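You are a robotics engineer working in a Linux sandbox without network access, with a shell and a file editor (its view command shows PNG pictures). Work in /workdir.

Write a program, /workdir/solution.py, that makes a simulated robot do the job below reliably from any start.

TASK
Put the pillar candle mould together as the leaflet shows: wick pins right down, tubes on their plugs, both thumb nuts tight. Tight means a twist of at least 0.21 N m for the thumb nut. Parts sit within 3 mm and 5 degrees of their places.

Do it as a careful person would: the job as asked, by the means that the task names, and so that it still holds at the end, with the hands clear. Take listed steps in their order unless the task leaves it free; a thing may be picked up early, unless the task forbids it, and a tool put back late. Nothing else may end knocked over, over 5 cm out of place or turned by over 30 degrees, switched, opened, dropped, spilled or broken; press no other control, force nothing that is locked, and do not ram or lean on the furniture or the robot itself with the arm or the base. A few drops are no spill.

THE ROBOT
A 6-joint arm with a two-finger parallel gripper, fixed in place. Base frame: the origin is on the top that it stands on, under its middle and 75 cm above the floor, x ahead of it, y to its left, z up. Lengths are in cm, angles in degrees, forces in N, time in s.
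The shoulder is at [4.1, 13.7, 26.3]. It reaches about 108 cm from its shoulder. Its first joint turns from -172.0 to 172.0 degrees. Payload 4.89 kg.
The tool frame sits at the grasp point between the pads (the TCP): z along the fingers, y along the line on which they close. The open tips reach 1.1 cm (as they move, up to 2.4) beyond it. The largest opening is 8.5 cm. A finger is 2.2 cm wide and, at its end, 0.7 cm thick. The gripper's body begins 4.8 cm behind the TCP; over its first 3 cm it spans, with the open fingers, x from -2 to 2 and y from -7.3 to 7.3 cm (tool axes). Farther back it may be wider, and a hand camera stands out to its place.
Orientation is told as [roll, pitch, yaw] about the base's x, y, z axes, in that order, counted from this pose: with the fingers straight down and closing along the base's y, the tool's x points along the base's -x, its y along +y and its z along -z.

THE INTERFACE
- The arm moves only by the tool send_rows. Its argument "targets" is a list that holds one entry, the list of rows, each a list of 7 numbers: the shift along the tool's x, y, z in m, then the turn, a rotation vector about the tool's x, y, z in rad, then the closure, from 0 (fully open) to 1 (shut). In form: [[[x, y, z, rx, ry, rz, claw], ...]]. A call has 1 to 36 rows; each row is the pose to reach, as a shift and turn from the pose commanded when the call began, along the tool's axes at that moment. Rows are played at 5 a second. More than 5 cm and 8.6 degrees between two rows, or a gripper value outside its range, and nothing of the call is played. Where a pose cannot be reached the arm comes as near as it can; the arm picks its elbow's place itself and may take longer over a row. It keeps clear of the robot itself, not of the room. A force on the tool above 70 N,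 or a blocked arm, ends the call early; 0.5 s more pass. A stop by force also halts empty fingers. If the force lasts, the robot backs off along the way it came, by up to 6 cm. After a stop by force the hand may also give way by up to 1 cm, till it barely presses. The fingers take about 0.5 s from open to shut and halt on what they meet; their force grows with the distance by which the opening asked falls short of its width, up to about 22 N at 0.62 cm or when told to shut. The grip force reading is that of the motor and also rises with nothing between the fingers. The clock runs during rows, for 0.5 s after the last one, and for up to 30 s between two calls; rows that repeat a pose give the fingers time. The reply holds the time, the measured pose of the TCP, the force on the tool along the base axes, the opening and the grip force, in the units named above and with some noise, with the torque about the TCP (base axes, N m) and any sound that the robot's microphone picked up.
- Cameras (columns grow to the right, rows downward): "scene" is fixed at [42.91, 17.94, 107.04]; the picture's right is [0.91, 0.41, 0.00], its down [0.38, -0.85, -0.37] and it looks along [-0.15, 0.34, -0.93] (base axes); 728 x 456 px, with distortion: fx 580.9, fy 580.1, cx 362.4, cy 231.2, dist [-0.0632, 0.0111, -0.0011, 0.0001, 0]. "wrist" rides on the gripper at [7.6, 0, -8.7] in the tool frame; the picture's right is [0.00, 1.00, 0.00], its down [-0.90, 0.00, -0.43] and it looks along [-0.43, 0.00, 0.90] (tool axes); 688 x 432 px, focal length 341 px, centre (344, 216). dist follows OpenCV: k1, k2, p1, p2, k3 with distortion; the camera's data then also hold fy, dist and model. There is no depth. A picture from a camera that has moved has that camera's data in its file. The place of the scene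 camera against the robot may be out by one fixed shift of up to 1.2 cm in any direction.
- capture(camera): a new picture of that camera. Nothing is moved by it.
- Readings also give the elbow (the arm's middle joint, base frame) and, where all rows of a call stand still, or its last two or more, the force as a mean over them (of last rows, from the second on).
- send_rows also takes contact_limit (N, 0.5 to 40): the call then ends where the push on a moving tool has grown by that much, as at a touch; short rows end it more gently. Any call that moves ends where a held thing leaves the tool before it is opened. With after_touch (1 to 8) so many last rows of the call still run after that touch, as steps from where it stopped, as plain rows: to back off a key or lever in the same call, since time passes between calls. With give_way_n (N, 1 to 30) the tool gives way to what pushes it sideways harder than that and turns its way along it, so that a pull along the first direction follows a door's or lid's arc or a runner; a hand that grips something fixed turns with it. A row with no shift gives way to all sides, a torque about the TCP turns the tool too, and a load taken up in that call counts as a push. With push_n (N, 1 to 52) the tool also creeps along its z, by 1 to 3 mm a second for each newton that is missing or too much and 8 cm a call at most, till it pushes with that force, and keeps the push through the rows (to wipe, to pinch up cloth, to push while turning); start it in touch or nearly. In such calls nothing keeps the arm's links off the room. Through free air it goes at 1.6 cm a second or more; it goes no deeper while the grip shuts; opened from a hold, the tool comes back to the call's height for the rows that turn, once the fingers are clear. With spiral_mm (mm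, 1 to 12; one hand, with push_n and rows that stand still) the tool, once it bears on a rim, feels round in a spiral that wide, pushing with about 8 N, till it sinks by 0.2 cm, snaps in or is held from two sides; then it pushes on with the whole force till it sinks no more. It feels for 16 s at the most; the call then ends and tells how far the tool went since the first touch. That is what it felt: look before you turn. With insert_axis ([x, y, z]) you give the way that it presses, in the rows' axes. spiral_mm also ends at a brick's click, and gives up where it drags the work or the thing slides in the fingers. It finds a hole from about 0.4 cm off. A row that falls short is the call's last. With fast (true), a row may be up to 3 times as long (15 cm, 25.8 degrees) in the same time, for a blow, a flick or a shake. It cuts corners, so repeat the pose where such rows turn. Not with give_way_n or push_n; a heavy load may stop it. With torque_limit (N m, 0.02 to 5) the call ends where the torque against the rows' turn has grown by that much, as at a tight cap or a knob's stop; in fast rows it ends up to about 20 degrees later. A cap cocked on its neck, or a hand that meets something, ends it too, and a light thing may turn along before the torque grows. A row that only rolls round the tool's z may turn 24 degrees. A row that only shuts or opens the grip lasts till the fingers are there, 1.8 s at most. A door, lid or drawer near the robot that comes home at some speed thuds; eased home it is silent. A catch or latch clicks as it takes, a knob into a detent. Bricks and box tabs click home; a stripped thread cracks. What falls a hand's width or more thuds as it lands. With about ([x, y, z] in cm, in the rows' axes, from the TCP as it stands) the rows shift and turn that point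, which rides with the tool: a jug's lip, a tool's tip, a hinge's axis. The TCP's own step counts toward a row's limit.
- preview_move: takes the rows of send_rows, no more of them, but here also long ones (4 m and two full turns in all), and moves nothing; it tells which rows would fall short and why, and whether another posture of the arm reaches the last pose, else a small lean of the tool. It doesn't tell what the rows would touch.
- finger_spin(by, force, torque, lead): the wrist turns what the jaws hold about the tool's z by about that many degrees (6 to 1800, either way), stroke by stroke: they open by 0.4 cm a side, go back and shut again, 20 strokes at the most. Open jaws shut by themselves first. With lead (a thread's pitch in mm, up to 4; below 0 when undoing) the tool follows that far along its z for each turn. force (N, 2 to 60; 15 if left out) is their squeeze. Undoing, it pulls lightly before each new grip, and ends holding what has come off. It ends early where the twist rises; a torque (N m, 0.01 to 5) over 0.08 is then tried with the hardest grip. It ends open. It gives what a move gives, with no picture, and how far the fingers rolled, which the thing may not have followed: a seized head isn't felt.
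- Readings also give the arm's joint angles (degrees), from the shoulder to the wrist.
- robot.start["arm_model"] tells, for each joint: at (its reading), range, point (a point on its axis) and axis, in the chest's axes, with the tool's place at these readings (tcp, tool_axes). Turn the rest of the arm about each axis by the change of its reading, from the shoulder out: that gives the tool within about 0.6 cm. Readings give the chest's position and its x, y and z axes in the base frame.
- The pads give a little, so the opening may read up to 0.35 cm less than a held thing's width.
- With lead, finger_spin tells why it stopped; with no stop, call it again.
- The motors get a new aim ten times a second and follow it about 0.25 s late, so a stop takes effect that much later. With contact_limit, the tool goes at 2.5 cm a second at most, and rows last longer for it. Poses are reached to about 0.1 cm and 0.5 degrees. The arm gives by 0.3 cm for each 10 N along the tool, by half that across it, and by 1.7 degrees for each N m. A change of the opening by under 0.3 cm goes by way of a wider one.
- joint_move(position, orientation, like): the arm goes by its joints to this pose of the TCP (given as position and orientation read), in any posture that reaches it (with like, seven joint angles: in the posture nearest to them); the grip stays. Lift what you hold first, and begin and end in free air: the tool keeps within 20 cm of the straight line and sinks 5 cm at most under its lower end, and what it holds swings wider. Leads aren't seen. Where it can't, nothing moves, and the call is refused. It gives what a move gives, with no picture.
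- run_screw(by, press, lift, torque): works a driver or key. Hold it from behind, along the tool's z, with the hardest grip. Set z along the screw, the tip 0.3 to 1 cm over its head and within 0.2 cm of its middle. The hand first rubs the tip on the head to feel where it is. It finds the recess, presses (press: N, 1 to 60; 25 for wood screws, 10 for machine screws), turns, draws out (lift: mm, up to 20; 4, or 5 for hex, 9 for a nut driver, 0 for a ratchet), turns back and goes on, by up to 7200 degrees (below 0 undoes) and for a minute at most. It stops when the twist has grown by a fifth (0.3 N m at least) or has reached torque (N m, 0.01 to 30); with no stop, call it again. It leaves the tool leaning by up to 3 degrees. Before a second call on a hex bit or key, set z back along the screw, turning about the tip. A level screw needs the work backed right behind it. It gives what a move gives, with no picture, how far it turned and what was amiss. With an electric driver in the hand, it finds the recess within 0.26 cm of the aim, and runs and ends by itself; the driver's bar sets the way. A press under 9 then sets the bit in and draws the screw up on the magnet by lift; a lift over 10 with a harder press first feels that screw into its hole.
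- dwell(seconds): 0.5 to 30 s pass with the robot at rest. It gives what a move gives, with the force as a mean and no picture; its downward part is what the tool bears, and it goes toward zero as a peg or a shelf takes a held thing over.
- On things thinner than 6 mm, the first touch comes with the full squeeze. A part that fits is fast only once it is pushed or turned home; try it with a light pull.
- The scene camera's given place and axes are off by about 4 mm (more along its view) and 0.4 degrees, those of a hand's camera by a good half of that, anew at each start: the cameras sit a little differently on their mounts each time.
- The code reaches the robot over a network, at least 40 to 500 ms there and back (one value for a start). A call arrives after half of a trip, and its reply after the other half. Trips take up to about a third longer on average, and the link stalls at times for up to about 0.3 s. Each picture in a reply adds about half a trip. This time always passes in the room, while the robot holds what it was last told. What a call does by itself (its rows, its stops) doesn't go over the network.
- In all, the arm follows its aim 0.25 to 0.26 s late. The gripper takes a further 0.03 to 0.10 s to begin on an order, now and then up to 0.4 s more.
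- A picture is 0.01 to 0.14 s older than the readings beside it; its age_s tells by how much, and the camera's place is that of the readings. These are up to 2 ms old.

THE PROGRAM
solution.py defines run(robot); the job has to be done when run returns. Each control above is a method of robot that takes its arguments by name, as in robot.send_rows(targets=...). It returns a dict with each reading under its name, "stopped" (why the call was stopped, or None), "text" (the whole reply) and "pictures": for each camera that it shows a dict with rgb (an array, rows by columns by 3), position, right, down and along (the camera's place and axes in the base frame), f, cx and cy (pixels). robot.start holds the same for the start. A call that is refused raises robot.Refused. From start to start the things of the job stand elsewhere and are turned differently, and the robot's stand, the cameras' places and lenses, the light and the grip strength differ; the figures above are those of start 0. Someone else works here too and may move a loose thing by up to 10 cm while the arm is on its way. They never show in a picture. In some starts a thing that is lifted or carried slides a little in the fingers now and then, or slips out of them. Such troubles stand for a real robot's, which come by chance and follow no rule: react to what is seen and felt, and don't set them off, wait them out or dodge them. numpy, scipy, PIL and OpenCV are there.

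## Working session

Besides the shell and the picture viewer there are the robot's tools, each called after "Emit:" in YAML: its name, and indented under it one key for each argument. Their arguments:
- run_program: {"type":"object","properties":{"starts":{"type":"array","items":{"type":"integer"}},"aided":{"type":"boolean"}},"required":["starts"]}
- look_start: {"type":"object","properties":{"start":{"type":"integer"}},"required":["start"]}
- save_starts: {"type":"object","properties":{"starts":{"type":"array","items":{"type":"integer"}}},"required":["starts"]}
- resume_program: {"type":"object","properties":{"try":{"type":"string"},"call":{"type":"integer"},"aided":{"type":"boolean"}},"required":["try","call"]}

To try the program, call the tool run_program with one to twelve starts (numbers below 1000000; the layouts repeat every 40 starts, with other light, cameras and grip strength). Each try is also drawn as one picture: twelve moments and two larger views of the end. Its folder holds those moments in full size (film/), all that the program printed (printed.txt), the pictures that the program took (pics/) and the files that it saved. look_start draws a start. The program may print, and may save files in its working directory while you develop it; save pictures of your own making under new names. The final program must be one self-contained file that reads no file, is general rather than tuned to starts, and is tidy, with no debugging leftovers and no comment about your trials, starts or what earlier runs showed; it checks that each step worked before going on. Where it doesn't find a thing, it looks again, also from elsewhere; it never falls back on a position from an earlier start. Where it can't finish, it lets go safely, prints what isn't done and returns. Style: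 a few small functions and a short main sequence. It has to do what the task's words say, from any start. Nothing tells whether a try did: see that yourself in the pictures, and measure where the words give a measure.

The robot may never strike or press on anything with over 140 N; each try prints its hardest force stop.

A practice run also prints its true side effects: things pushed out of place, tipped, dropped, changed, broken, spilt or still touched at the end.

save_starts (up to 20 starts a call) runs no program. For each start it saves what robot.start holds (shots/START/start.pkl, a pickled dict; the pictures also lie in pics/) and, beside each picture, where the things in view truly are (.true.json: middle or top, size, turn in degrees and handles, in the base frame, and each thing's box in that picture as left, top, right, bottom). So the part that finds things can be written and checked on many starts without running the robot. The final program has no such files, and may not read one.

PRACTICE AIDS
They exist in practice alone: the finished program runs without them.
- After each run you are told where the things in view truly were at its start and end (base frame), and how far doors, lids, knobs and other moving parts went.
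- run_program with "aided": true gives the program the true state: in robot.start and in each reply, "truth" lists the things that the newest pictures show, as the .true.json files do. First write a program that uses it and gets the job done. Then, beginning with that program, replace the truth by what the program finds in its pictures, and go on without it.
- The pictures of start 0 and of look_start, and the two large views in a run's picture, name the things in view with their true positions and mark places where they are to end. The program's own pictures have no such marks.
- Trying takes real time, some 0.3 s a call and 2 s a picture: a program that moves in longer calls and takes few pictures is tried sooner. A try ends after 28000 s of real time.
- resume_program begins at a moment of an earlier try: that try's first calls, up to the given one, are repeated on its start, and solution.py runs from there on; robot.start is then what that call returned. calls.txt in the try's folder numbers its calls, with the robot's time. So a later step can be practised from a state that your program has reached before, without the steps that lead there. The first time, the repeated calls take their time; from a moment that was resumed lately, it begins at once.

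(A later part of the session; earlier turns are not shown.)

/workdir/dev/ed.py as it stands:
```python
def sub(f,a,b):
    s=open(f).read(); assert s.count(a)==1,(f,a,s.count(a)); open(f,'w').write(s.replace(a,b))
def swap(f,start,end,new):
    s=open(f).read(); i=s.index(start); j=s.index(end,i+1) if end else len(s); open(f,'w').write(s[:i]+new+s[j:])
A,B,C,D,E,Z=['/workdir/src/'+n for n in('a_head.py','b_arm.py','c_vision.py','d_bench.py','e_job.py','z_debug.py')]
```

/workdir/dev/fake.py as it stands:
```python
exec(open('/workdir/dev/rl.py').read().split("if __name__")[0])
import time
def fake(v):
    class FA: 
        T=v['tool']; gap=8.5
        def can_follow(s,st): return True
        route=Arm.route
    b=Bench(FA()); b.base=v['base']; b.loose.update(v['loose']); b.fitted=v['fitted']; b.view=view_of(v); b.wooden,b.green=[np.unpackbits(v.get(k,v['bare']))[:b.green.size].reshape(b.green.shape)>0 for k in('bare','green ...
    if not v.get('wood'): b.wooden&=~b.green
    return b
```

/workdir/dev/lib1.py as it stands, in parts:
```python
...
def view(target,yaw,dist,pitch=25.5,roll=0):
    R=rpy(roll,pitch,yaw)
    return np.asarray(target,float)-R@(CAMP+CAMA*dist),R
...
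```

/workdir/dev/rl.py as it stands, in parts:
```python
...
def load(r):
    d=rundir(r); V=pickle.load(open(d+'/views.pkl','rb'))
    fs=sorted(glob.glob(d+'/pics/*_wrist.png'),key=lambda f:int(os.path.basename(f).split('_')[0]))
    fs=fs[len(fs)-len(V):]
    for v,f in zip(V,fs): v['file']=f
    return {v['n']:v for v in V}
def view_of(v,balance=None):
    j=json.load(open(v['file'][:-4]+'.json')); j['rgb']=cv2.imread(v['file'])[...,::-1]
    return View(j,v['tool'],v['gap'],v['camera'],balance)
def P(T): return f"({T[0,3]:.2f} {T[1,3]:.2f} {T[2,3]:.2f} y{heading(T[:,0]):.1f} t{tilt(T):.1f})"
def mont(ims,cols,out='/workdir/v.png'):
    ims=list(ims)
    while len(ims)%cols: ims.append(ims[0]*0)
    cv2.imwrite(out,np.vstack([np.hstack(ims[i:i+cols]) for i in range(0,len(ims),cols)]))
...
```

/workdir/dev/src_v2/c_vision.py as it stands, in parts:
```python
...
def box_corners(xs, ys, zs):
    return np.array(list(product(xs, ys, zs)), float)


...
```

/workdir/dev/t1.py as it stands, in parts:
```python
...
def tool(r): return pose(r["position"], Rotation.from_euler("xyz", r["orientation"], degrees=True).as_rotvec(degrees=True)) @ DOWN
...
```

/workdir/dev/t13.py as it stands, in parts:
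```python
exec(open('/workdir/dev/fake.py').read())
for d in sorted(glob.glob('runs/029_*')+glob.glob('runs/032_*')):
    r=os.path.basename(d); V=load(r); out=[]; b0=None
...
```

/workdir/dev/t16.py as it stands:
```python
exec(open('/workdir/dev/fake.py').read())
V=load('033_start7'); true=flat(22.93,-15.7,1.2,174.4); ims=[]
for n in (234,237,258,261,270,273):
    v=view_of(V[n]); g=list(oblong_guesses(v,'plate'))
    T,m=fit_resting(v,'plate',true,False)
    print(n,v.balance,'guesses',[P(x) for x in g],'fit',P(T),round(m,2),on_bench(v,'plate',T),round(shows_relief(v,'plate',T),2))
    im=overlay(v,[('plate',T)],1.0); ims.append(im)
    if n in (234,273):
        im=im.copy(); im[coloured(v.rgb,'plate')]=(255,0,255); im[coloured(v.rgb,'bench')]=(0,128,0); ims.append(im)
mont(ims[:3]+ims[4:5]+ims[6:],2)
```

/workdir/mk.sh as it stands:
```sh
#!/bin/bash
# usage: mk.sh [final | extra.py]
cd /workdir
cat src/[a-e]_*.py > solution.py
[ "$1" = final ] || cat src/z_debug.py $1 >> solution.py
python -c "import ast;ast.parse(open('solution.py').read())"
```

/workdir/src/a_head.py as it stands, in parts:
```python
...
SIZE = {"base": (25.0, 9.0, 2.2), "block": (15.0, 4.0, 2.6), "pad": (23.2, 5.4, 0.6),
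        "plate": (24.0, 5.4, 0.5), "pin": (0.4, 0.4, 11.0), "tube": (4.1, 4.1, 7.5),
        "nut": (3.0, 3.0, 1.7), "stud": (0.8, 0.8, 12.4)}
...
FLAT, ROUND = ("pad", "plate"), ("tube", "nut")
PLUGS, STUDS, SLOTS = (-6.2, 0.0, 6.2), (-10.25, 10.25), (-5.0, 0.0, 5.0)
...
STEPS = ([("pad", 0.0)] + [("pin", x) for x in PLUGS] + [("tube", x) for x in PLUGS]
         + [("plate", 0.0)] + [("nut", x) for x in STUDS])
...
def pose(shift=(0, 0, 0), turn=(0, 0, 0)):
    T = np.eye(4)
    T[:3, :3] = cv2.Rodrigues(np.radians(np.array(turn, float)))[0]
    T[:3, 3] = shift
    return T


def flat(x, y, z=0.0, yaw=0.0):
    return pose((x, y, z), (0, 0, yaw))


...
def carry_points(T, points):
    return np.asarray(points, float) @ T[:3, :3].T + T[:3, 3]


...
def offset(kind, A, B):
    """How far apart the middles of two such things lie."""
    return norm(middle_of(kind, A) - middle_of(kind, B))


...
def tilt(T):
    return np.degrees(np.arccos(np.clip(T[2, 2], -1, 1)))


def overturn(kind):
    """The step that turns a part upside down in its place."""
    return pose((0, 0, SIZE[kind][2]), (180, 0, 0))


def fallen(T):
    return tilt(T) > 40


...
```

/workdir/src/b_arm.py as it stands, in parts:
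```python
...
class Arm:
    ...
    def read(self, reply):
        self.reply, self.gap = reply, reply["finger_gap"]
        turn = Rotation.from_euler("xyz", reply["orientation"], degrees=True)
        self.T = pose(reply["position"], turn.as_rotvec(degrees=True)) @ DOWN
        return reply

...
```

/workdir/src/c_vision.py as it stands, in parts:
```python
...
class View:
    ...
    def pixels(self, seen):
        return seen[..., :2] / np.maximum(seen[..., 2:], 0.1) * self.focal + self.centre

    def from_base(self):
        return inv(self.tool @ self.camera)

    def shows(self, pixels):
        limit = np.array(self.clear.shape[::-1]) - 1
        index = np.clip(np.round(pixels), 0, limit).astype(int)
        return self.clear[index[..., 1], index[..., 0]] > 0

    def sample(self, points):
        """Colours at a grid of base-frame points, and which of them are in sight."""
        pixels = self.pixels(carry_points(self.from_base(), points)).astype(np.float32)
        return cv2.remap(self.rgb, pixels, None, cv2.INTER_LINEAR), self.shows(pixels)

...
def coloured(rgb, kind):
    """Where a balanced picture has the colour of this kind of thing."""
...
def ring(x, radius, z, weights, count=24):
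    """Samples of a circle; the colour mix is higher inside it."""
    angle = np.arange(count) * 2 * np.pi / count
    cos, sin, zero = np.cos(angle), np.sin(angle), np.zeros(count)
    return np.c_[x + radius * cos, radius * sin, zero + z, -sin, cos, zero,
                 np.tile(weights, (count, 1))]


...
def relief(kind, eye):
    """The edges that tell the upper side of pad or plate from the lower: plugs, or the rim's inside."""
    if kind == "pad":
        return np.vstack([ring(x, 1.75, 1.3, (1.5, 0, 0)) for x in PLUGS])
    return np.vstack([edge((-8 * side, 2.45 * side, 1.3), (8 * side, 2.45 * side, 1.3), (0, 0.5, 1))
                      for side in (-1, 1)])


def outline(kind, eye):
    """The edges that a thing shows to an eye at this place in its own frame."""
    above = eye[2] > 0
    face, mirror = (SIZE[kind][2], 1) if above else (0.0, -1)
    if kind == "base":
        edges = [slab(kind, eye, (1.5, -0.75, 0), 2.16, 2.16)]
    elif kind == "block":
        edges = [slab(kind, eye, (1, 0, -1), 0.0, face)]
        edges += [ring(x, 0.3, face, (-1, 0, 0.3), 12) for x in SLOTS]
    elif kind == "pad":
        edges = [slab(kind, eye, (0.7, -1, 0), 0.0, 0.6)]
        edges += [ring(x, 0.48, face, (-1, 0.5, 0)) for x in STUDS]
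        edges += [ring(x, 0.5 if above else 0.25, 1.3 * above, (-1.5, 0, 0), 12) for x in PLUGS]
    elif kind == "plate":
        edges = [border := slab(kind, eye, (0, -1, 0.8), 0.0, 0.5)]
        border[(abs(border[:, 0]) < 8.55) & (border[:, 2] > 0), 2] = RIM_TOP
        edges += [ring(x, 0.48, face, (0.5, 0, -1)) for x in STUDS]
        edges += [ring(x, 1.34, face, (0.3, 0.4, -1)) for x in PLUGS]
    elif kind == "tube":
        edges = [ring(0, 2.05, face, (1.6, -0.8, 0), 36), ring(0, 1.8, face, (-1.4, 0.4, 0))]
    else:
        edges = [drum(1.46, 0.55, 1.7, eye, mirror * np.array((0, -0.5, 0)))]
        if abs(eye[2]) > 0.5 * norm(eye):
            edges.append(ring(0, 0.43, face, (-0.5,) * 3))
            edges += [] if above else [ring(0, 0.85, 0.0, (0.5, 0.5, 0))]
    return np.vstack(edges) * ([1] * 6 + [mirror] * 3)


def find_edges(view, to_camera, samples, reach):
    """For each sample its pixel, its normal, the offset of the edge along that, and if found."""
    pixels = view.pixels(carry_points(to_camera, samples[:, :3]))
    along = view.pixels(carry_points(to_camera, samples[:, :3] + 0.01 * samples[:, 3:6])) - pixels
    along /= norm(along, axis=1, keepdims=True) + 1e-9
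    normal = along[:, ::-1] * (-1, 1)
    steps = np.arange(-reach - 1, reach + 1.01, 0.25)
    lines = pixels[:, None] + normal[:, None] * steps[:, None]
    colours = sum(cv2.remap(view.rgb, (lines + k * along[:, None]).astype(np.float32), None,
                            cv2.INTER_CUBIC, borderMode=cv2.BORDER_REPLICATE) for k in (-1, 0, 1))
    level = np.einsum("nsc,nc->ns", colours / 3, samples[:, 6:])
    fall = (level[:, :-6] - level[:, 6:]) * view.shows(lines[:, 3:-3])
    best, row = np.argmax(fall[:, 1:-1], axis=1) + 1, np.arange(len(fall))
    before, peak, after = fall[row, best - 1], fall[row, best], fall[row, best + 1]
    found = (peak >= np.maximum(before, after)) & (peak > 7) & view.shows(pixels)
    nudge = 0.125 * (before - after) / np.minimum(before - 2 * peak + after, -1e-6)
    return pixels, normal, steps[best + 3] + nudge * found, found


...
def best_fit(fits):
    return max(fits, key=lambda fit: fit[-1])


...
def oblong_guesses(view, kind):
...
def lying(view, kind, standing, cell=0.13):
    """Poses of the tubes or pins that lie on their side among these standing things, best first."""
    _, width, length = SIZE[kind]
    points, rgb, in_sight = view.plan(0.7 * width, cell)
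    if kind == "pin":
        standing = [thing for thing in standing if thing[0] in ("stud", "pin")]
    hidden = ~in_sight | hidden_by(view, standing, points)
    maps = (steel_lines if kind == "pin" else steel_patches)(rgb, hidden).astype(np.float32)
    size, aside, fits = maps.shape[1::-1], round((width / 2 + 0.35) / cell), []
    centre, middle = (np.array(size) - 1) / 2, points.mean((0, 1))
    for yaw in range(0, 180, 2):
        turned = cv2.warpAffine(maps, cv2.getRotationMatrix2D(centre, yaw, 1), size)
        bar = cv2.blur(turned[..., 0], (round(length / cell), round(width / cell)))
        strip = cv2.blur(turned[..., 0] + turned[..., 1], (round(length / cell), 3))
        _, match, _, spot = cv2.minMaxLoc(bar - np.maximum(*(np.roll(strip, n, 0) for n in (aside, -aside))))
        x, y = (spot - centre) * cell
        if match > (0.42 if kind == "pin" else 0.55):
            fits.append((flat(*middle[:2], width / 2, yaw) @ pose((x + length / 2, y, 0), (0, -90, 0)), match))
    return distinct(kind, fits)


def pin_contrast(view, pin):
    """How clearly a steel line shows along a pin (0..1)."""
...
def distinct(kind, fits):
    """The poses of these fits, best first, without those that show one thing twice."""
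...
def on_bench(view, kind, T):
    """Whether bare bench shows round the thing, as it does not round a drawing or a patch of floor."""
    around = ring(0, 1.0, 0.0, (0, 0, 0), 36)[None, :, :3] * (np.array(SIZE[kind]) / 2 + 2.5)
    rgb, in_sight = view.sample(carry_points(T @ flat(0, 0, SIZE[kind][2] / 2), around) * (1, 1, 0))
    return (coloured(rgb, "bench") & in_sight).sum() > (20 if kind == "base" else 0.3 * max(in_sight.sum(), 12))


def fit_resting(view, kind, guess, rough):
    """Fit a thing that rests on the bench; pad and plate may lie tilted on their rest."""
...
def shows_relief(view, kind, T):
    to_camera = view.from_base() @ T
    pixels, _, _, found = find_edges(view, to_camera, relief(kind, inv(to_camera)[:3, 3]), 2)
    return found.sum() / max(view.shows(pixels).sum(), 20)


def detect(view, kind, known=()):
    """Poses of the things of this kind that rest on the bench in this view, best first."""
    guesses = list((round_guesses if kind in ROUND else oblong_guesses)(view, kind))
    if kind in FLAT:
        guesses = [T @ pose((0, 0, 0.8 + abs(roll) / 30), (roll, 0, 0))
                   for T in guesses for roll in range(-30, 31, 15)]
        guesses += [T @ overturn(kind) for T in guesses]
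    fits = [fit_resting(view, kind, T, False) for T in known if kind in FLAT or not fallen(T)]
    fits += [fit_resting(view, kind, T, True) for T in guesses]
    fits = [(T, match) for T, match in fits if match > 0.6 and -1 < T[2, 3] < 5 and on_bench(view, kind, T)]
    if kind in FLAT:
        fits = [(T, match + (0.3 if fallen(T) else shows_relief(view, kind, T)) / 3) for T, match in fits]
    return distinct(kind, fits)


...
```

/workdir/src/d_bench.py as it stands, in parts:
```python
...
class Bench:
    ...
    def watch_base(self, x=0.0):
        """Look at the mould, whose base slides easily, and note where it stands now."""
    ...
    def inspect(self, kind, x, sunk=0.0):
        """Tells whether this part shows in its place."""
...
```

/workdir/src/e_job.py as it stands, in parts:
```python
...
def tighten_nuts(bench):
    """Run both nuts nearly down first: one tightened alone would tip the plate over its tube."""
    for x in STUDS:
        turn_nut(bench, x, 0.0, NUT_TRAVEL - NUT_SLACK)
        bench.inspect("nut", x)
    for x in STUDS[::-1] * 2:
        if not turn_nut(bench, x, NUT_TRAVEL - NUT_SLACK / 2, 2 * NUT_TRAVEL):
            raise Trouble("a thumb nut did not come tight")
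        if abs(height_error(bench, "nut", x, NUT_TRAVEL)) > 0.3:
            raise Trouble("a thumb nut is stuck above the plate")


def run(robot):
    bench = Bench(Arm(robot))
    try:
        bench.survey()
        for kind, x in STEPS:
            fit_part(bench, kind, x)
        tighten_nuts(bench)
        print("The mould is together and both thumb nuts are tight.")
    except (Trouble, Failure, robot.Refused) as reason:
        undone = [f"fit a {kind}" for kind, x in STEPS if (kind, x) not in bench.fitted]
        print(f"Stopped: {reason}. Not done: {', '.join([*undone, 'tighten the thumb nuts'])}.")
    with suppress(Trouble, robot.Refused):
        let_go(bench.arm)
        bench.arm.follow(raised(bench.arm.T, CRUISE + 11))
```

View /workdir/v.png

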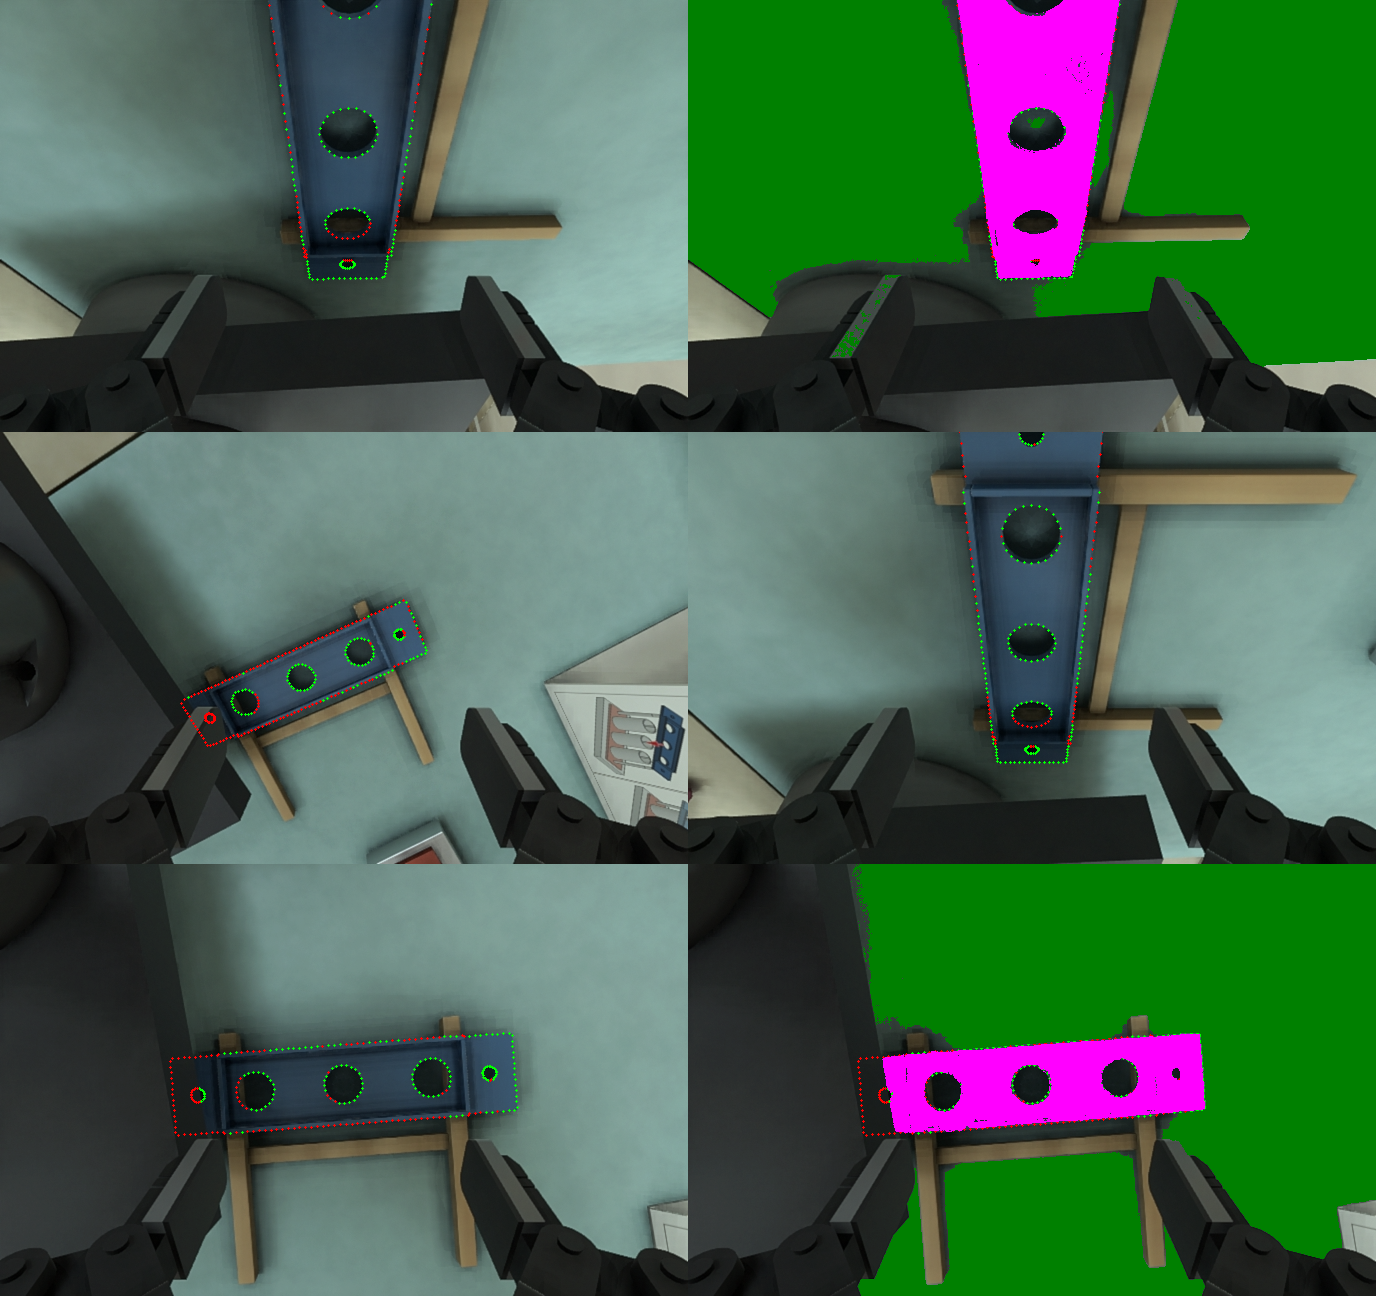

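```bash
cd /workdir && cat > dev/t17.py <<'EOF'
exec(open('/workdir/dev/fake.py').read())
# all recorded views in which a plate rests on the bench
cases=[]
for d in sorted(glob.glob('runs/029_*')+glob.glob('runs/03[23]_*')):
    r=os.path.basename(d)
    for n,v in load(r).items():
        for t in v['truth']:
            if t['name']=='plate' and t['centre'][2]<2.5 and v['loose']['plate'] and offset('plate',v['loose']['plate'][0],flat(*t['centre']))<1.2:
                vw=view_of(v); T=v['loose']['plate'][0]
                px=vw.pixels(carry_points(vw.from_base()@T,box_corners(np.linspace(-12,12,9),(-2.7,2.7),[0])))
                if vw.shows(px).mean()>0.6: cases.append((r,n,v,T,t))
pickle.dump(cases,open('dev/plates.pkl','wb')); print(len(cases))
src=open('src/c_vision.py').read(); i=src.index('def outline'); j=src.index('def find_edges')
views=[view_of(c[2]) for c in cases]
for w in ('(0, -1, 0.8)','(0, -1, 0.9)','(0, -1, 1)','(0, -2, 1.6)','(0, -2, 1.8)','(0, -2, 2)','(-0.5, -1.5, 1.8)'):
    exec(src[i:j].replace('(0, -1, 0.8)',w)); M=[];E=[]
    for (r,n,v,T,t),vw in zip(cases,views):
        F,m=fit_resting(vw,'plate',T,False); M.append(m); E.append([*(carry_points(F,(0,0,0.65))-t['centre']),tilt(F)-t['tilt']])
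    print(w,np.percentile(M,[0,2,5,10,25,50]),np.percentile(abs(np.array(E)),90,axis=0))
EOF
python dev/t17.py
```

```text
82
(0, -1, 0.8) [0.49 0.59 0.63 0.65 0.74 0.85] [0.1  0.13 0.13 1.56]
(0, -1, 0.9) [0.49 0.61 0.66 0.67 0.77 0.91] [0.12 0.12 0.13 1.43]
(0, -1, 1) [0.48 0.61 0.65 0.72 0.77 0.91] [0.1  0.12 0.15 1.85]
(0, -2, 1.6) [0.55 0.64 0.67 0.71 0.8  0.92] [0.11 0.13 0.13 1.68]
(0, -2, 1.8) [0.59 0.64 0.68 0.75 0.83 0.96] [0.11 0.12 0.14 1.5 ]
(0, -2, 2) [0.61 0.67 0.75 0.78 0.87 0.96] [0.09 0.12 0.13 1.85]
(-0.5, -1.5, 1.8) [0.6  0.64 0.69 0.75 0.85 0.97] [0.1  0.12 0.12 1.56]
```

```bash
cd /workdir && python - <<'EOF'
exec(open('dev/ed.py').read())
sub(C,'(0, -1, 0.8), 0.0, 0.5)]','(0, -2, 1.9), 0.0, 0.5)]')
EOF
cat > dev/t18.py <<'EOF'
exec(open('/workdir/dev/fake.py').read())
from multiprocessing import Pool
cv2.setNumThreads(1)
def share(view,kind,T,margin):
    around = ring(0, 1.0, 0.0, (0, 0, 0), 36)[None, :, :3] * (np.array(SIZE[kind]) / 2 + margin)
    rgb, in_sight = view.sample(carry_points(T @ flat(0, 0, SIZE[kind][2] / 2), around) * (1, 1, 0))
    return (coloured(rgb, "bench") & in_sight).sum()/max(in_sight.sum(), 12)
def one(d):
    r=os.path.basename(d); out=[]; bal=None
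    for n,v in load(r).items():
        if v['held'] is not None: continue
        vw=view_of(v,bal); bal=vw.balance
        for kind in FLAT:
            if (kind,0.0) in v['fitted']: continue
            G=[T @ pose((0, 0, 0.8 + abs(roll) / 30), (roll, 0, 0)) for T in oblong_guesses(vw,kind) for roll in range(-30, 31, 15)]
            G+=[T@overturn(kind) for T in G]
            fits=[fit_resting(vw,kind,T,False) for T in v['loose'][kind]]+[fit_resting(vw,kind,T,True) for T in G]
            fits=[(T,m,m+(0.3 if fallen(T) else shows_relief(vw, kind, T))/3) for T,m in fits if m>0.35 and -1<T[2,3]<5]
            tr=[t for t in v['truth'] if t['name']==kind]
            if tr and tr[0]['centre'][2]>2.7: continue
            if fits:
                T,m,s=best_fit(fits); e=norm(carry_points(T,(0,0,0.65))-tr[0]['centre']) if tr else 99
                out.append((r,n,kind,m,s,e,abs(tilt(T)-tr[0]['tilt']) if tr else 99,share(vw,kind,T,2.5),share(vw,kind,T,5),v['by']))
    return out
R=sum(Pool(2).map(one,sorted(glob.glob('runs/029_*')+glob.glob('runs/03[23]_*'))),[])
for kind in FLAT:
    good=np.array([x[3:9] for x in R if x[2]==kind and x[5]<0.7 and x[6]<8]); print(kind,len(good)); print(np.percentile(good,[0,2,5,10,50],axis=0))
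    for x in R:
        if x[2]==kind and not(x[5]<0.7 and x[6]<8): print('  ',x[0],x[1],np.array(x[3:9]),x[9])
EOF
time python dev/t18.py
```

```text
pad 168
[[0.36 0.39 0.02 0.01 0.4  0.58]
 [0.59 0.73 0.03 0.05 0.45 0.67]
 [0.71 0.85 0.03 0.1  0.48 0.72]
 [0.78 0.9  0.05 0.19 0.51 0.76]
 [0.95 1.12 0.13 0.59 0.7  0.87]]
   029_start10 11 [0.73 0.88 1.11 0.98 0.89 0.71] look_at
   029_start14 5 [0.62 0.76 0.73 9.35 0.7  0.86] look_at
   029_start31 8 [  0.77   0.87   2.15 165.08   1.     1.  ] look_at
   032_start16 5 [1.   1.22 0.8  1.93 0.84 0.76] look_at
   032_start16 8 [0.76 0.83 2.04 2.15 0.87 0.58] look_at
   032_start18 5 [0.62 0.78 0.22 9.74 0.64 0.88] look_at
   032_start18 20 [  0.92   1.02   0.71 178.01   0.67   0.85] look_at
   032_start23 20 [  0.9    1.     0.73 179.32   0.63   0.85] look_at
   032_start25 8 [  0.61   0.71   1.94 179.31   0.6    0.81] look_at
   032_start28 2 [0.89 1.09 0.86 3.43 0.77 0.9 ] base_sightings
   032_start28 20 [  0.87   0.97   0.28 176.14   0.62   0.8 ] look_at
   032_start30 303 [  0.97   1.07   0.53 178.78   1.     1.  ] look_at
   032_start30 325 [  0.93   1.03   0.45 178.5    1.     1.  ] look_at
   032_start32 14 [0.76 0.93 0.16 8.36 0.68 0.8 ] look_at
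   032_start33 11 [0.67 0.84 1.32 2.6  0.74 0.81] look_at
   032_start35 5 [0.61 0.78 0.48 9.53 0.69 0.94] look_at
   032_start35 20 [  0.91   1.01   0.74 179.68   0.67   0.94] look_at
   033_start1 11 [0.7  0.92 1.16 7.15 0.75 0.75] look_at
   033_start1 14 [0.84 1.01 0.76 0.58 0.6  0.58] look_at
   033_start1 20 [  0.95   1.05   0.63 179.55   0.66   0.74] look_at
   033_start12 11 [0.75 0.93 0.54 9.12 0.86 0.92] look_at
   033_start17 3 [0.9  1.06 0.74 0.63 0.81 1.  ] base_sightings
   033_start17 15 [0.91 1.1  0.86 1.94 0.68 0.9 ] look_at
   033_start18 5 [  0.88   0.98   0.53 177.93   0.52   0.85] look_at
   033_start18 20 [  0.93   1.03   0.72 177.17   0.69   0.85] look_at
   033_start37 20 [  0.97   1.07   0.66 178.01   0.69   0.93] look_at
   033_start38 11 [0.49 0.66 0.78 4.9  0.67 1.  ] look_at
   033_start38 14 [0.86 1.12 0.73 3.16 0.58 0.95] look_at
   033_start39 20 [  0.95   1.05   0.67 179.63   0.62   0.81] look_at
   033_start39 23 [  0.93   1.03   0.72 179.97   0.58   0.82] find_again
   033_start39 114 [  0.91   1.01   0.7  179.67   0.58   0.81] look_at
   033_start7 14 [0.85 1.02 0.86 4.51 0.62 0.7 ] look_at
plate 152
[[0.35 0.35 0.01 0.   0.   0.17]
 [0.38 0.4  0.02 0.05 0.26 0.41]
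 [0.48 0.57 0.03 0.06 0.35 0.5 ]
 [0.53 0.72 0.05 0.14 0.43 0.54]
 [0.91 1.25 0.11 0.54 0.76 0.83]]
   032_start16 5 [0.94 1.27 0.8  0.83 0.61 0.64] look_at
   032_start30 132 [0.48 0.48 0.71 1.31 0.75 0.58] find_again
   033_start1 14 [  0.64   0.74   1.14 174.61   0.53   0.57] look_at
   033_start12 5 [ 0.52  0.74  0.82 13.88  1.    0.94] look_at
   033_start38 5 [0.96 1.3  0.9  0.47 1.   1.  ] look_at
   033_start5 6 [0.91 1.23 0.7  2.19 0.62 0.55] look_at
real	1m11.501s
user	2m3.732s
sys	0m0.822s
```

```bash
cd /workdir && ./lg 033_start39 20 120 | grep -v "would fall" | head -70; cat > dev/t19.py <<'EOF'
exec(open('/workdir/dev/fake.py').read())
ims=[]
for r,n in [('033_start39',20),('033_start39',23),('033_start39',114),('033_start1',20),('032_start30',303),('033_start39',117)]:
    V=load(r)
    if n not in V: n=min(k for k in V if k>=n)
    v=V[n]; vw=view_of(v); t=[t for t in v['truth'] if t['name']=='pad'][0]
    T,m=fit_resting(vw,'pad',flat(*t['centre'],t['yaw'])@flat(0,0,-0.65),False)
    U,mu=fit_resting(vw,'pad',T@overturn('pad'),True)
    print(r,n,P(T),round(m,2),shows_relief(vw,'pad',T),P(U),round(mu,2))
    c=vw.pixels(carry_points(vw.from_base(),T[:3,3])); d=norm((vw.tool@vw.camera-T)[:3,3]); s=d/14
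    im=cv2.warpAffine(cv2.imread(v['file']),np.array([[s,0,300-s*c[0]],[0,s,220-s*c[1]]]),(600,440),flags=cv2.INTER_CUBIC); ims.append(im)
mont(ims,3)
EOF
python dev/t19.py
```

```text
   saw pad(3.44 34.94 1.88 y139.0 t179.6) plate(-6.26 29.59 1.23 y143.9 t1.4)
  #22 follow<travel<aim_at 47.2 [0.72, 35.88, 14.62] [0.2, 25.0, 160.2] F [0.5, -1.2, 0.1] Tq [-0.01, 0.0, 0.02] gap 8.5 mF[-0.2, 0.12, -0.19]
   saw pad(3.42 34.97 1.84 y139.0 t180.0) plate(-6.27 29.61 1.21 y143.9 t1.2)
   grasp pad (3.42 34.97 1.84 y139.0 t180.0) held [-4.91  0.   -9.03][  0. 120.   0.] room 2.2 clear 0.17 wrist 7.3
  #26 follow<pick<fetch 57.6 [10.76, 28.77, 17.03] [1.2, 58.4, -30.7] F [0.4, 0.3, -0.8] Tq [0.04, -0.01, -0.04] gap 6.61 mF[-0.04, -0.41, 0.1]
  #27 follow<pick<fetch 60.1 [11.22, 28.31, 4.32] [-0.5, 60.0, -41.2] F [0.4, 0.3, -0.5] Tq [0.02, -0.03, 0.0] gap 6.61 mF[0.14, -0.07, -0.54]
  #28 feel<pick<fetch 62.3 [11.39, 28.43, 2.18] [-0.5, 60.0, -41.2] F [0.0, 1.1, 0.1] Tq [-0.06, 0.02, -0.03] gap 6.61
  #29 settle<pick<fetch 63.5 [11.39, 28.43, 2.08] [-0.5, 60.0, -41.2] F [-0.1, 0.2, 0.2] Tq [-0.01, 0.01, -0.02] gap 6.61
  #30 shut_on<pick<fetch 65.7 [11.41, 28.4, 2.1] [0.0, 60.2, -41.2] F [0.0, -0.4, 0.2] Tq [0.02, -0.01, -0.07] gap 5.44 mF[0.08, 0.14, 0.09]
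    TRUE pad [3.4, 35.2, 1.9] y 140.0 t 0 [1.2, 2.5]
    TRUE plate [-6.3, 29.6, 1.9] y -35.0 t 0 [1.2, 2.5]
    TRUE rest [0.3, 31.5, 0.6] y 50.0 t 0 [0.0, 1.2]
  #31 follow<pick<fetch 67.4 [11.34, 28.54, 4.94] [0.0, 59.9, -40.6] F [0.3, -0.1, -0.7] Tq [-0.08, -0.07, 0.0] gap 5.44 mF[-0.07, 0.02, -0.67]
    TRUE pad [3.2, 35.2, 4.7] y 141.0 t 0 [3.9, 5.4]
    TRUE pad [3.3, 35.2, 4.6] y 141.0 t 0 [3.9, 5.4]
   inhand pad [-4.91  0.   -9.11][  0.   119.83  -0.01] d0.00 #32
* picked pad [-4.91  0.   -9.11][  0.   119.83  -0.01] #32
!! TROUBLE in lay_down the place is out of reach
    TRUE pad [3.3, 35.2, 4.6] y 140.0 t 0 [3.9, 5.4]
!! TROUBLE in lay_down the place is out of reach
  #109 feel<put_back<recover 106.4 [11.33, 28.52, 2.17] [0.0, 60.1, -40.7] F [-0.8, 0.5, -0.8] Tq [0.01, -0.02, -0.02] gap 5.44 stopped in row 8: TOUCH
    TRUE pad [3.2, 35.2, 1.9] y 140.0 t 0 [1.2, 2.6]
    TRUE plate [-6.3, 29.7, 1.9] y -35.0 t 0 [1.2, 2.5]
    TRUE rest [0.2, 31.5, 0.6] y 50.0 t 0 [0.0, 1.2]
  #110 set_gap<let_go<recover 108.3 [11.33, 28.53, 2.17] [0.1, 60.1, -40.6] F [0.5, -0.1, 0.5] Tq [-0.01, -0.02, -0.01] gap 6.64 mF[-0.05, 0.15, 0.0]
  #111 follow<let_go<recover 110.7 [11.24, 28.46, 17.07] [0.2, 59.9, -40.6] F [0.2, -0.1, 0.1] Tq [0.0, 0.0, -0.03] gap 6.64 mF[-0.24, -0.19, 0.45]
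  #113 follow<travel<aim_at 116.2 [2.35, 34.78, 23.01] [0.1, 15.0, 19.9] F [0.3, 0.2, 0.5] Tq [-0.01, -0.04, 0.01] gap 8.53 mF[-0.05, 0.04, 0.21]
   saw pad(3.25 35.21 1.85 y140.4 t179.7) plate(-6.33 29.68 1.17 y144.5 t1.8)
  #116 follow<travel<aim_at 120.9 [18.99, 51.2, 19.41] [-0.1, 14.9, -4.9] F [0.1, 0.3, -0.5] Tq [0.03, -0.01, 0.0] gap 8.53 mF[0.34, 0.25, -0.02]
   insp base [-0.02  0.03  0.  ][-0.   -0.    0.03] m0.98
   insp base [0. 0. 0.][-0. -0. -0.] m0.98
  #119 follow<travel<aim_at 125.1 [6.2, 35.01, 14.68] [-0.1, 25.0, -0.1] F [-0.1, 0.0, -0.7] Tq [-0.03, 0.02, 0.0] gap 8.53 mF[-0.15, -0.08, -0.25]
033_start39 20 (3.43 34.95 1.27 y139.0 t0.5) 0.9 0.20833333333333334 (3.44 34.94 1.89 y139.0 t179.5) 0.95
033_start39 23 (3.42 34.97 1.24 y139.0 t0.0) 0.95 0.19444444444444445 (3.42 34.98 1.84 y139.0 t180.0) 0.93
033_start39 114 (3.24 35.22 1.24 y140.4 t0.2) 0.9 0.16666666666666666 (3.26 35.21 1.86 y140.4 t179.6) 0.9
033_start1 20 (3.08 36.37 1.30 y157.3 t0.5) 0.89 0.125 (3.10 36.36 1.93 y157.3 t179.5) 0.95
032_start30 303 (51.12 11.32 0.17 y-86.0 t0.7) 0.97 0.16666666666666666 (51.11 11.28 0.82 y-86.0 t178.9) 0.97
033_start39 117 (3.29 35.35 1.37 y139.7 t0.6) 0.76 0.3409090909090909 (4.47 37.15 5.51 y132.5 t166.5) 0.51
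```

View /workdir/v.png

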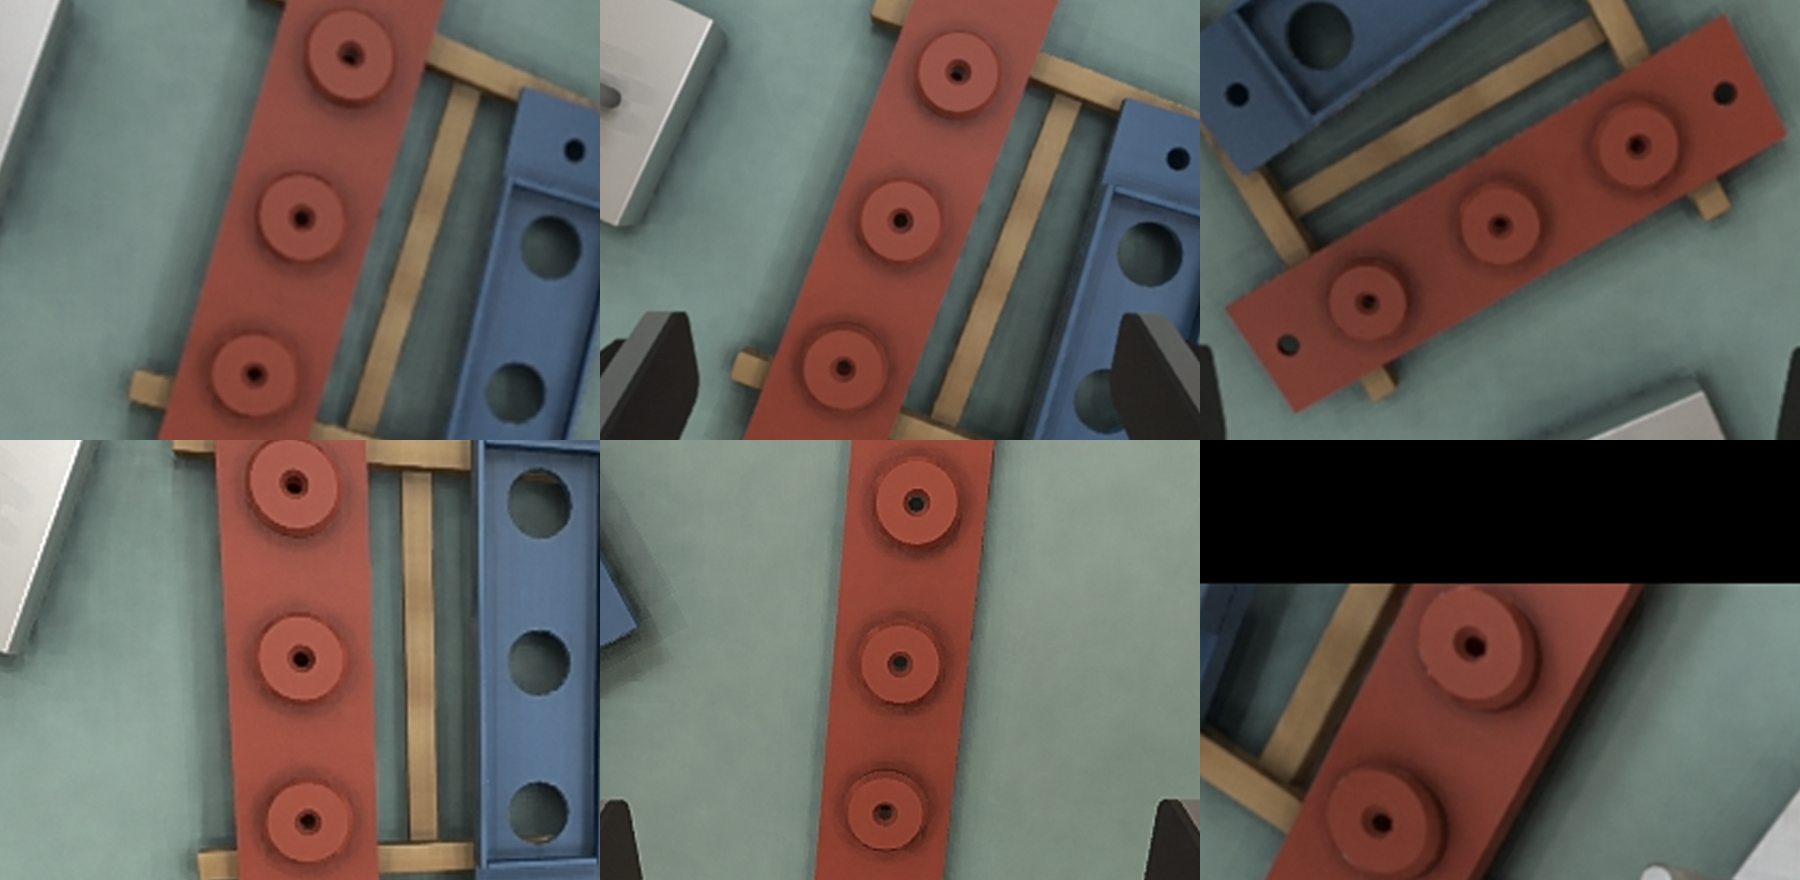

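```bash
cd /workdir && cat > dev/t20.py <<'EOF'
exec(open('/workdir/dev/fake.py').read())
cases={k:[] for k in FLAT}
for d in sorted(glob.glob('runs/02[1-9]_*')+glob.glob('runs/03*_*')):
    r=os.path.basename(d); bal=None
    try: V=load(r)
    except Exception: continue
    for n,v in V.items():
        if v['held'] is not None: continue
        for t in v['truth']:
            k=t['name']
            if k in FLAT and t['centre'][2]<3.2 and (k,0.0) not in v['fitted'] and (t['tilt']<25 or t['tilt']>155):
                vw=view_of(v)
                G=[flat(*t['centre'],t['yaw'])@pose(turn=(roll*min(t['tilt'],180-t['tilt']),0,0))@flat(0,0,-0.65 if t['tilt']<90 else 0) for roll in (-1,0,1)]
                px=vw.pixels(carry_points(vw.from_base()@G[0],box_corners(np.linspace(-12,12,9),(-2.7,2.7),[0])))
                if vw.shows(px).mean()<0.6: continue
                T,m=best_fit(fit_resting(vw,k,g,True) for g in G)
                if m>0.5: cases[k].append((r,n,vw,T,m,t['tilt']>90))
for rad in (1.45,1.5,1.55,1.6,1.65,1.75):
  for w in (1.0,1.5):
    def relief(kind,eye): return np.vstack([ring(x, rad, 1.3, (w, 0, 0)) for x in PLUGS])
    s=np.array([(shows_relief(c[2],'pad',c[3]),c[5]) for c in cases['pad']])
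    print(rad,w,'up',(s[:,1]==0).sum(),np.percentile(s[s[:,1]==0,0],[0,2,10,50]),'down',(s[:,1]==1).sum(),np.percentile(s[s[:,1]==1,0],[50,90,100]))
exec(open('src/c_vision.py').read())
s=np.array([(shows_relief(c[2],'plate',c[3]),c[5]) for c in cases['plate']])
print('plate up',(s[:,1]==0).sum(),np.percentile(s[s[:,1]==0,0],[0,2,10,50]),'down',s[s[:,1]==1,0])
EOF
python dev/t20.py
```

```text
Traceback (most recent call last):
  File "/workdir/dev/t20.py", line 8, in <module>
    if v['held'] is not None: continue
       ~^^^^^^^^
KeyError: 'held'
```

```bash
cd /workdir && sed -i "s/if v\['held'\] is not None: continue/if v.get('held') is not None or v['gap']<6: continue/" dev/t20.py && python dev/t20.py
```

```text
1.45 1.0 up 415 [0.48 0.7  0.9  0.99] down 24 [0. 0. 0.]
1.45 1.5 up 415 [0.48 0.7  0.92 0.99] down 24 [0. 0. 0.]
1.5 1.0 up 415 [0.52 0.76 0.92 0.99] down 24 [0. 0. 0.]
1.5 1.5 up 415 [0.52 0.76 0.93 1.  ] down 24 [0. 0. 0.]
1.55 1.0 up 415 [0.53 0.77 0.9  1.  ] down 24 [0. 0. 0.]
1.55 1.5 up 415 [0.53 0.77 0.91 1.  ] down 24 [0. 0. 0.]
1.6 1.0 up 415 [0.44 0.71 0.84 0.99] down 24 [0. 0. 0.]
1.6 1.5 up 415 [0.46 0.73 0.85 0.99] down 24 [0. 0. 0.]
1.65 1.0 up 415 [0.2  0.44 0.57 0.99] down 24 [0. 0. 0.]
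1.65 1.5 up 415 [0.25 0.46 0.58 0.99] down 24 [0. 0. 0.]
1.75 1.0 up 415 [0.01 0.07 0.21 0.51] down 24 [0. 0. 0.]
1.75 1.5 up 415 [0.01 0.07 0.21 0.51] down 24 [0. 0. 0.]
plate up 474 [0.17 0.76 0.99 1.  ] down [0.17 0.23 0.06 0.24 0.41 0.   0.44 0.   0.41 0.01 0.43 0.   0.45 0.2  0.11 0.05 0.33 0.   0.01]
```

```bash
cd /workdir && python - <<'EOF'
exec(open('dev/ed.py').read())
sub(C,'ring(x, 1.75, 1.3, (1.5, 0, 0))','ring(x, 1.52, 1.3, (1.5, 0, 0))')
sub(C,'(np.array(SIZE[kind]) / 2 + 2.5)','(np.array(SIZE[kind]) / 2 + (5 if kind in FLAT else 2.5))')
swap(C,'    fits = [(T, match) for T, match in fits if match > 0.6','    return distinct(kind, fits)\n\n\ndef pin_stands','''    fits = [(T, match) for T, match in fits
            if match > (0.5 if kind in FLAT else 0.6) and -1 < T[2, 3] < 5 and on_bench(view, kind, T)]
    if kind in FLAT:
        fits = [(T, match + (0.5 if fallen(T) else shows_relief(view, kind, T)) / 2) for T, match in fits]
''')
EOF
python dev/t18.py | grep -v "^ \["; ./lg 033_start39 33 72 260 | grep "would fall" | cut -c40-260 | awk 'NR%3==1'
```

```text
pad 181
[[0.36 0.51 0.02 0.01 0.4  0.58]
   029_start10 11 [0.73 0.96 1.11 0.98 0.89 0.71] look_at
   029_start14 5 [0.62 0.9  0.73 9.35 0.7  0.86] look_at
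   029_start31 8 [0.71 1.04 6.14 0.73 0.87 0.92] look_at
   032_start16 5 [1.   1.33 0.8  1.87 0.84 0.76] look_at
   032_start16 8 [0.63 0.89 1.79 5.03 0.5  0.67] look_at
   032_start18 5 [0.61 0.89 0.24 9.53 0.64 0.88] look_at
   032_start25 8 [  0.61   0.71   1.94 179.31   0.6    0.81] look_at
   032_start32 14 [0.76 1.05 0.16 8.36 0.68 0.8 ] look_at
   032_start33 11 [0.67 0.88 1.32 2.6  0.74 0.81] look_at
   032_start35 5 [0.6  0.9  0.49 9.76 0.69 0.94] look_at
   033_start1 11 [0.7  0.83 1.16 7.15 0.75 0.75] look_at
   033_start1 14 [0.84 1.17 0.76 0.58 0.6  0.58] look_at
   033_start12 11 [0.75 0.86 0.54 9.12 0.86 0.92] look_at
   033_start17 3 [0.9  1.23 0.74 0.67 0.81 1.  ] base_sightings
   033_start17 15 [0.92 1.25 0.79 2.11 0.68 0.86] look_at
   033_start18 5 [  0.88   0.98   0.53 177.93   0.52   0.85] look_at
   033_start38 11 [0.49 0.64 0.78 4.9  0.67 1.  ] look_at
   033_start38 14 [0.86 1.19 0.73 3.16 0.58 0.95] look_at
   033_start7 14 [0.85 1.18 0.83 4.56 0.62 0.7 ] look_at
plate 152
[[0.35 0.35 0.01 0.   0.   0.17]
   032_start16 5 [0.94 1.27 0.8  0.83 0.61 0.64] look_at
   032_start30 132 [0.48 0.48 0.71 1.31 0.75 0.58] find_again
   033_start1 14 [  0.64   0.74   1.14 174.61   0.53   0.57] look_at
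   033_start12 5 [ 0.52  0.74  0.82 13.88  1.    0.94] look_at
   033_start38 5 [0.96 1.3  0.9  0.47 1.   1.  ] look_at
   033_start5 6 [0.91 1.23 0.7  2.19 0.62 0.55] look_at
ould fall short: row 5, 6, 7 (row 5: the arm would meet the robot's body; short by 3.0 cm and 0.0 degrees; another posture of the arm reaches the last pose)
ould fall short: row 5, 6, 7 (row 5: the arm would meet the robot's body; short by 3.0 cm and 0.0 degrees; another posture of the arm reaches the last pose)
ould fall short: row 3, 4, 5, 20, 21, 22, 23, 24, 25, 26 (row 3: the arm would meet the robot's body; short by 0.6 cm and 0.0 degrees; another posture of the arm reaches the last pose)
ould fall short: row 3, 4, 5 (row 3: the arm would meet the robot's body; short by 0.6 cm and 0.0 degrees; another posture of the arm reaches the last pose)
ould fall short: row 5, 6, 7 (row 5: the arm would meet the robot's body; short by 3.0 cm and 0.0 degrees; another posture of the arm reaches the last pose)
ould fall short: row 5, 6, 7 (row 5: the arm would meet the robot's body; short by 3.0 cm and 0.0 degrees; another posture of the arm reaches the last pose)
ould fall short: row 3, 4, 5 (row 3: the arm would meet the robot's body; short by 0.6 cm and 0.0 degrees; another posture of the arm reaches the last pose)
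ould fall short: row 5, 6, 7, 11, 12, 13, 14, 15, 16, 17, 18, 19, 20, 21, 22, 23, 24, 25, 26, 27, 28, 29, 30 (row 5: the arm would meet the robot's body; short by 3.0 cm and 0.0 degrees; another posture of the arm reaches
ould fall short: row 3, 4, 5 (row 3: the arm would meet the robot's body; short by 0.6 cm and 0.0 degrees; another posture of the arm reaches the last pose)
ould fall short: row 3, 4, 5 (row 3: the arm would meet the robot's body; short by 0.6 cm and 0.0 degrees; another posture of the arm reaches the last pose)
ould fall short: row 3, 4, 5, 27, 28, 29, 30 (row 3: the arm would meet the robot's body; short by 0.6 cm and 0.0 degrees; another posture of the arm reaches the last pose)
ould fall short: row 3, 4, 5, 19, 20, 21, 22, 23, 24, 25, 26, 27, 28, 29, 30, 31, 32 (row 3: the arm would meet the robot's body; short by 0.6 cm and 0.0 degrees; another posture of the arm reaches the last pose)
ould fall short: row 3, 4, 5, 27, 28, 29, 30, 31 (row 3: the arm would meet the robot's body; short by 0.6 cm and 0.0 degrees; no clear posture reaches the last pose from here)
ould fall short: row 5, 6, 7 (row 5: the arm would meet the robot's body; short by 3.0 cm and 0.0 degrees; another posture of the arm reaches the last pose)
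```

```bash
cd /workdir && cat dev/t12.py; python dev/t12.py 033; grep -h "TRUE pin" runs/03[23]_*/log.txt runs/029_*/log.txt | grep "\[0.6, 11" | sed 's/.* t \([0-9]*\) .*/\1/' | sort | uniq -c
```

```text
import pickle,glob,sys,numpy as np,collections
R=collections.defaultdict(list)
for d in sorted(glob.glob('/workdir/runs/'+sys.argv[1]+'*')):
    V=pickle.load(open(d+'/views.pkl','rb'))
    for v in V[-6:]:
        T=v['truth']; nuts=[np.array(t['centre'][:2]) for t in T if t['name']=='nut' and t['centre'][2]>11]
        b=[t for t in T if t['name']=='base']
        if len(nuts)<2 or not b: continue
        u=nuts[0]-nuts[1]; u/=np.linalg.norm(u); c=(np.array(b[0]['centre'][:2])+nuts[0]+nuts[1])/3
        for t in T:
            if t['name'] in('pin','tube','pad','plate'):
                o=min(np.linalg.norm(np.array(t['centre'][:2])-c-u*x) for x in(-6.2,0,6.2)); R[t['name'],t['tilt']].append(o)
for k in sorted(R): print(k,len(R[k]),np.mean(R[k]).round(3),np.std(R[k]).round(3),np.max(R[k]).round(2))
('pad', 0) 66 0.036 0.034 0.11
('pin', 0) 14 0.068 0.037 0.11
('pin', 2) 7 0.219 0.032 0.25
('pin', 3) 177 0.242 0.038 0.32
('plate', 0) 66 0.075 0.048 0.2
('tube', 0) 198 0.079 0.045 0.17
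    111 0
    274 1
    208 2
    488 3
```

```bash
cd /workdir && python - <<'EOF'
exec(open('dev/ed.py').read())
sub(E,'''        bench.inspect("nut", x)
''','''        bench.watch_base(x)
''')
sub(E,'''        undone = [f"fit a {kind}" for kind, x in STEPS if (kind, x) not in bench.fitted]
        print(f"Stopped: {reason}. Not done: {', '.join([*undone, 'tighten the thumb nuts'])}.")
''','''        left = ", ".join(kind for kind, _ in STEPS[len(bench.fitted):]) or "none"
        print(f"Stopped: {reason}. Parts not fitted: {left}. The thumb nuts are not tight.")
''')
EOF
./mk.sh; python dev/t16.py
```

```text
234 [0.97 1.03 1.01] guesses ['(19.42 -15.40 0.00 y174.6 t0.0)', '(22.59 -15.70 0.00 y174.6 t0.0)', '(16.25 -15.10 0.00 y174.6 t0.0)'] fit (22.92 -15.63 1.16 y174.6 t0.3) 0.86 True 0.97
237 [1.01 1.06 1.05] guesses ['(24.59 -16.07 0.00 y175.3 t0.0)', '(26.22 -16.20 0.00 y175.3 t0.0)', '(22.95 -15.93 0.00 y175.3 t0.0)'] fit (22.89 -15.79 1.04 y175.0 t1.6) 0.89 True 1.0
258 [0.94 0.98 0.97] guesses ['(22.81 -15.58 0.00 y175.2 t0.0)'] fit (22.91 -15.69 1.26 y174.6 t0.4) 0.96 True 1.0
261 [0.95 1.   0.99] guesses ['(21.82 -15.53 0.00 y175.0 t0.0)', '(22.57 -15.59 0.00 y175.0 t0.0)', '(21.07 -15.46 0.00 y175.0 t0.0)'] fit (22.97 -15.66 1.25 y174.6 t0.2) 0.9 True 0.95
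270 [0.92 0.97 0.95] guesses ['(23.95 -15.98 0.00 y175.2 t0.0)', '(24.98 -16.07 0.00 y175.2 t0.0)', '(22.91 -15.89 0.00 y175.2 t0.0)'] fit (22.92 -15.76 1.07 y174.9 t1.0) 0.8 True 0.98
273 [0.89 0.94 0.92] guesses ['(23.81 -15.82 0.00 y174.3 t0.0)', '(24.60 -15.90 0.00 y174.3 t0.0)', '(23.02 -15.74 0.00 y174.3 t0.0)'] fit (22.86 -15.69 1.20 y174.5 t0.5) 0.78 True 1.0
```

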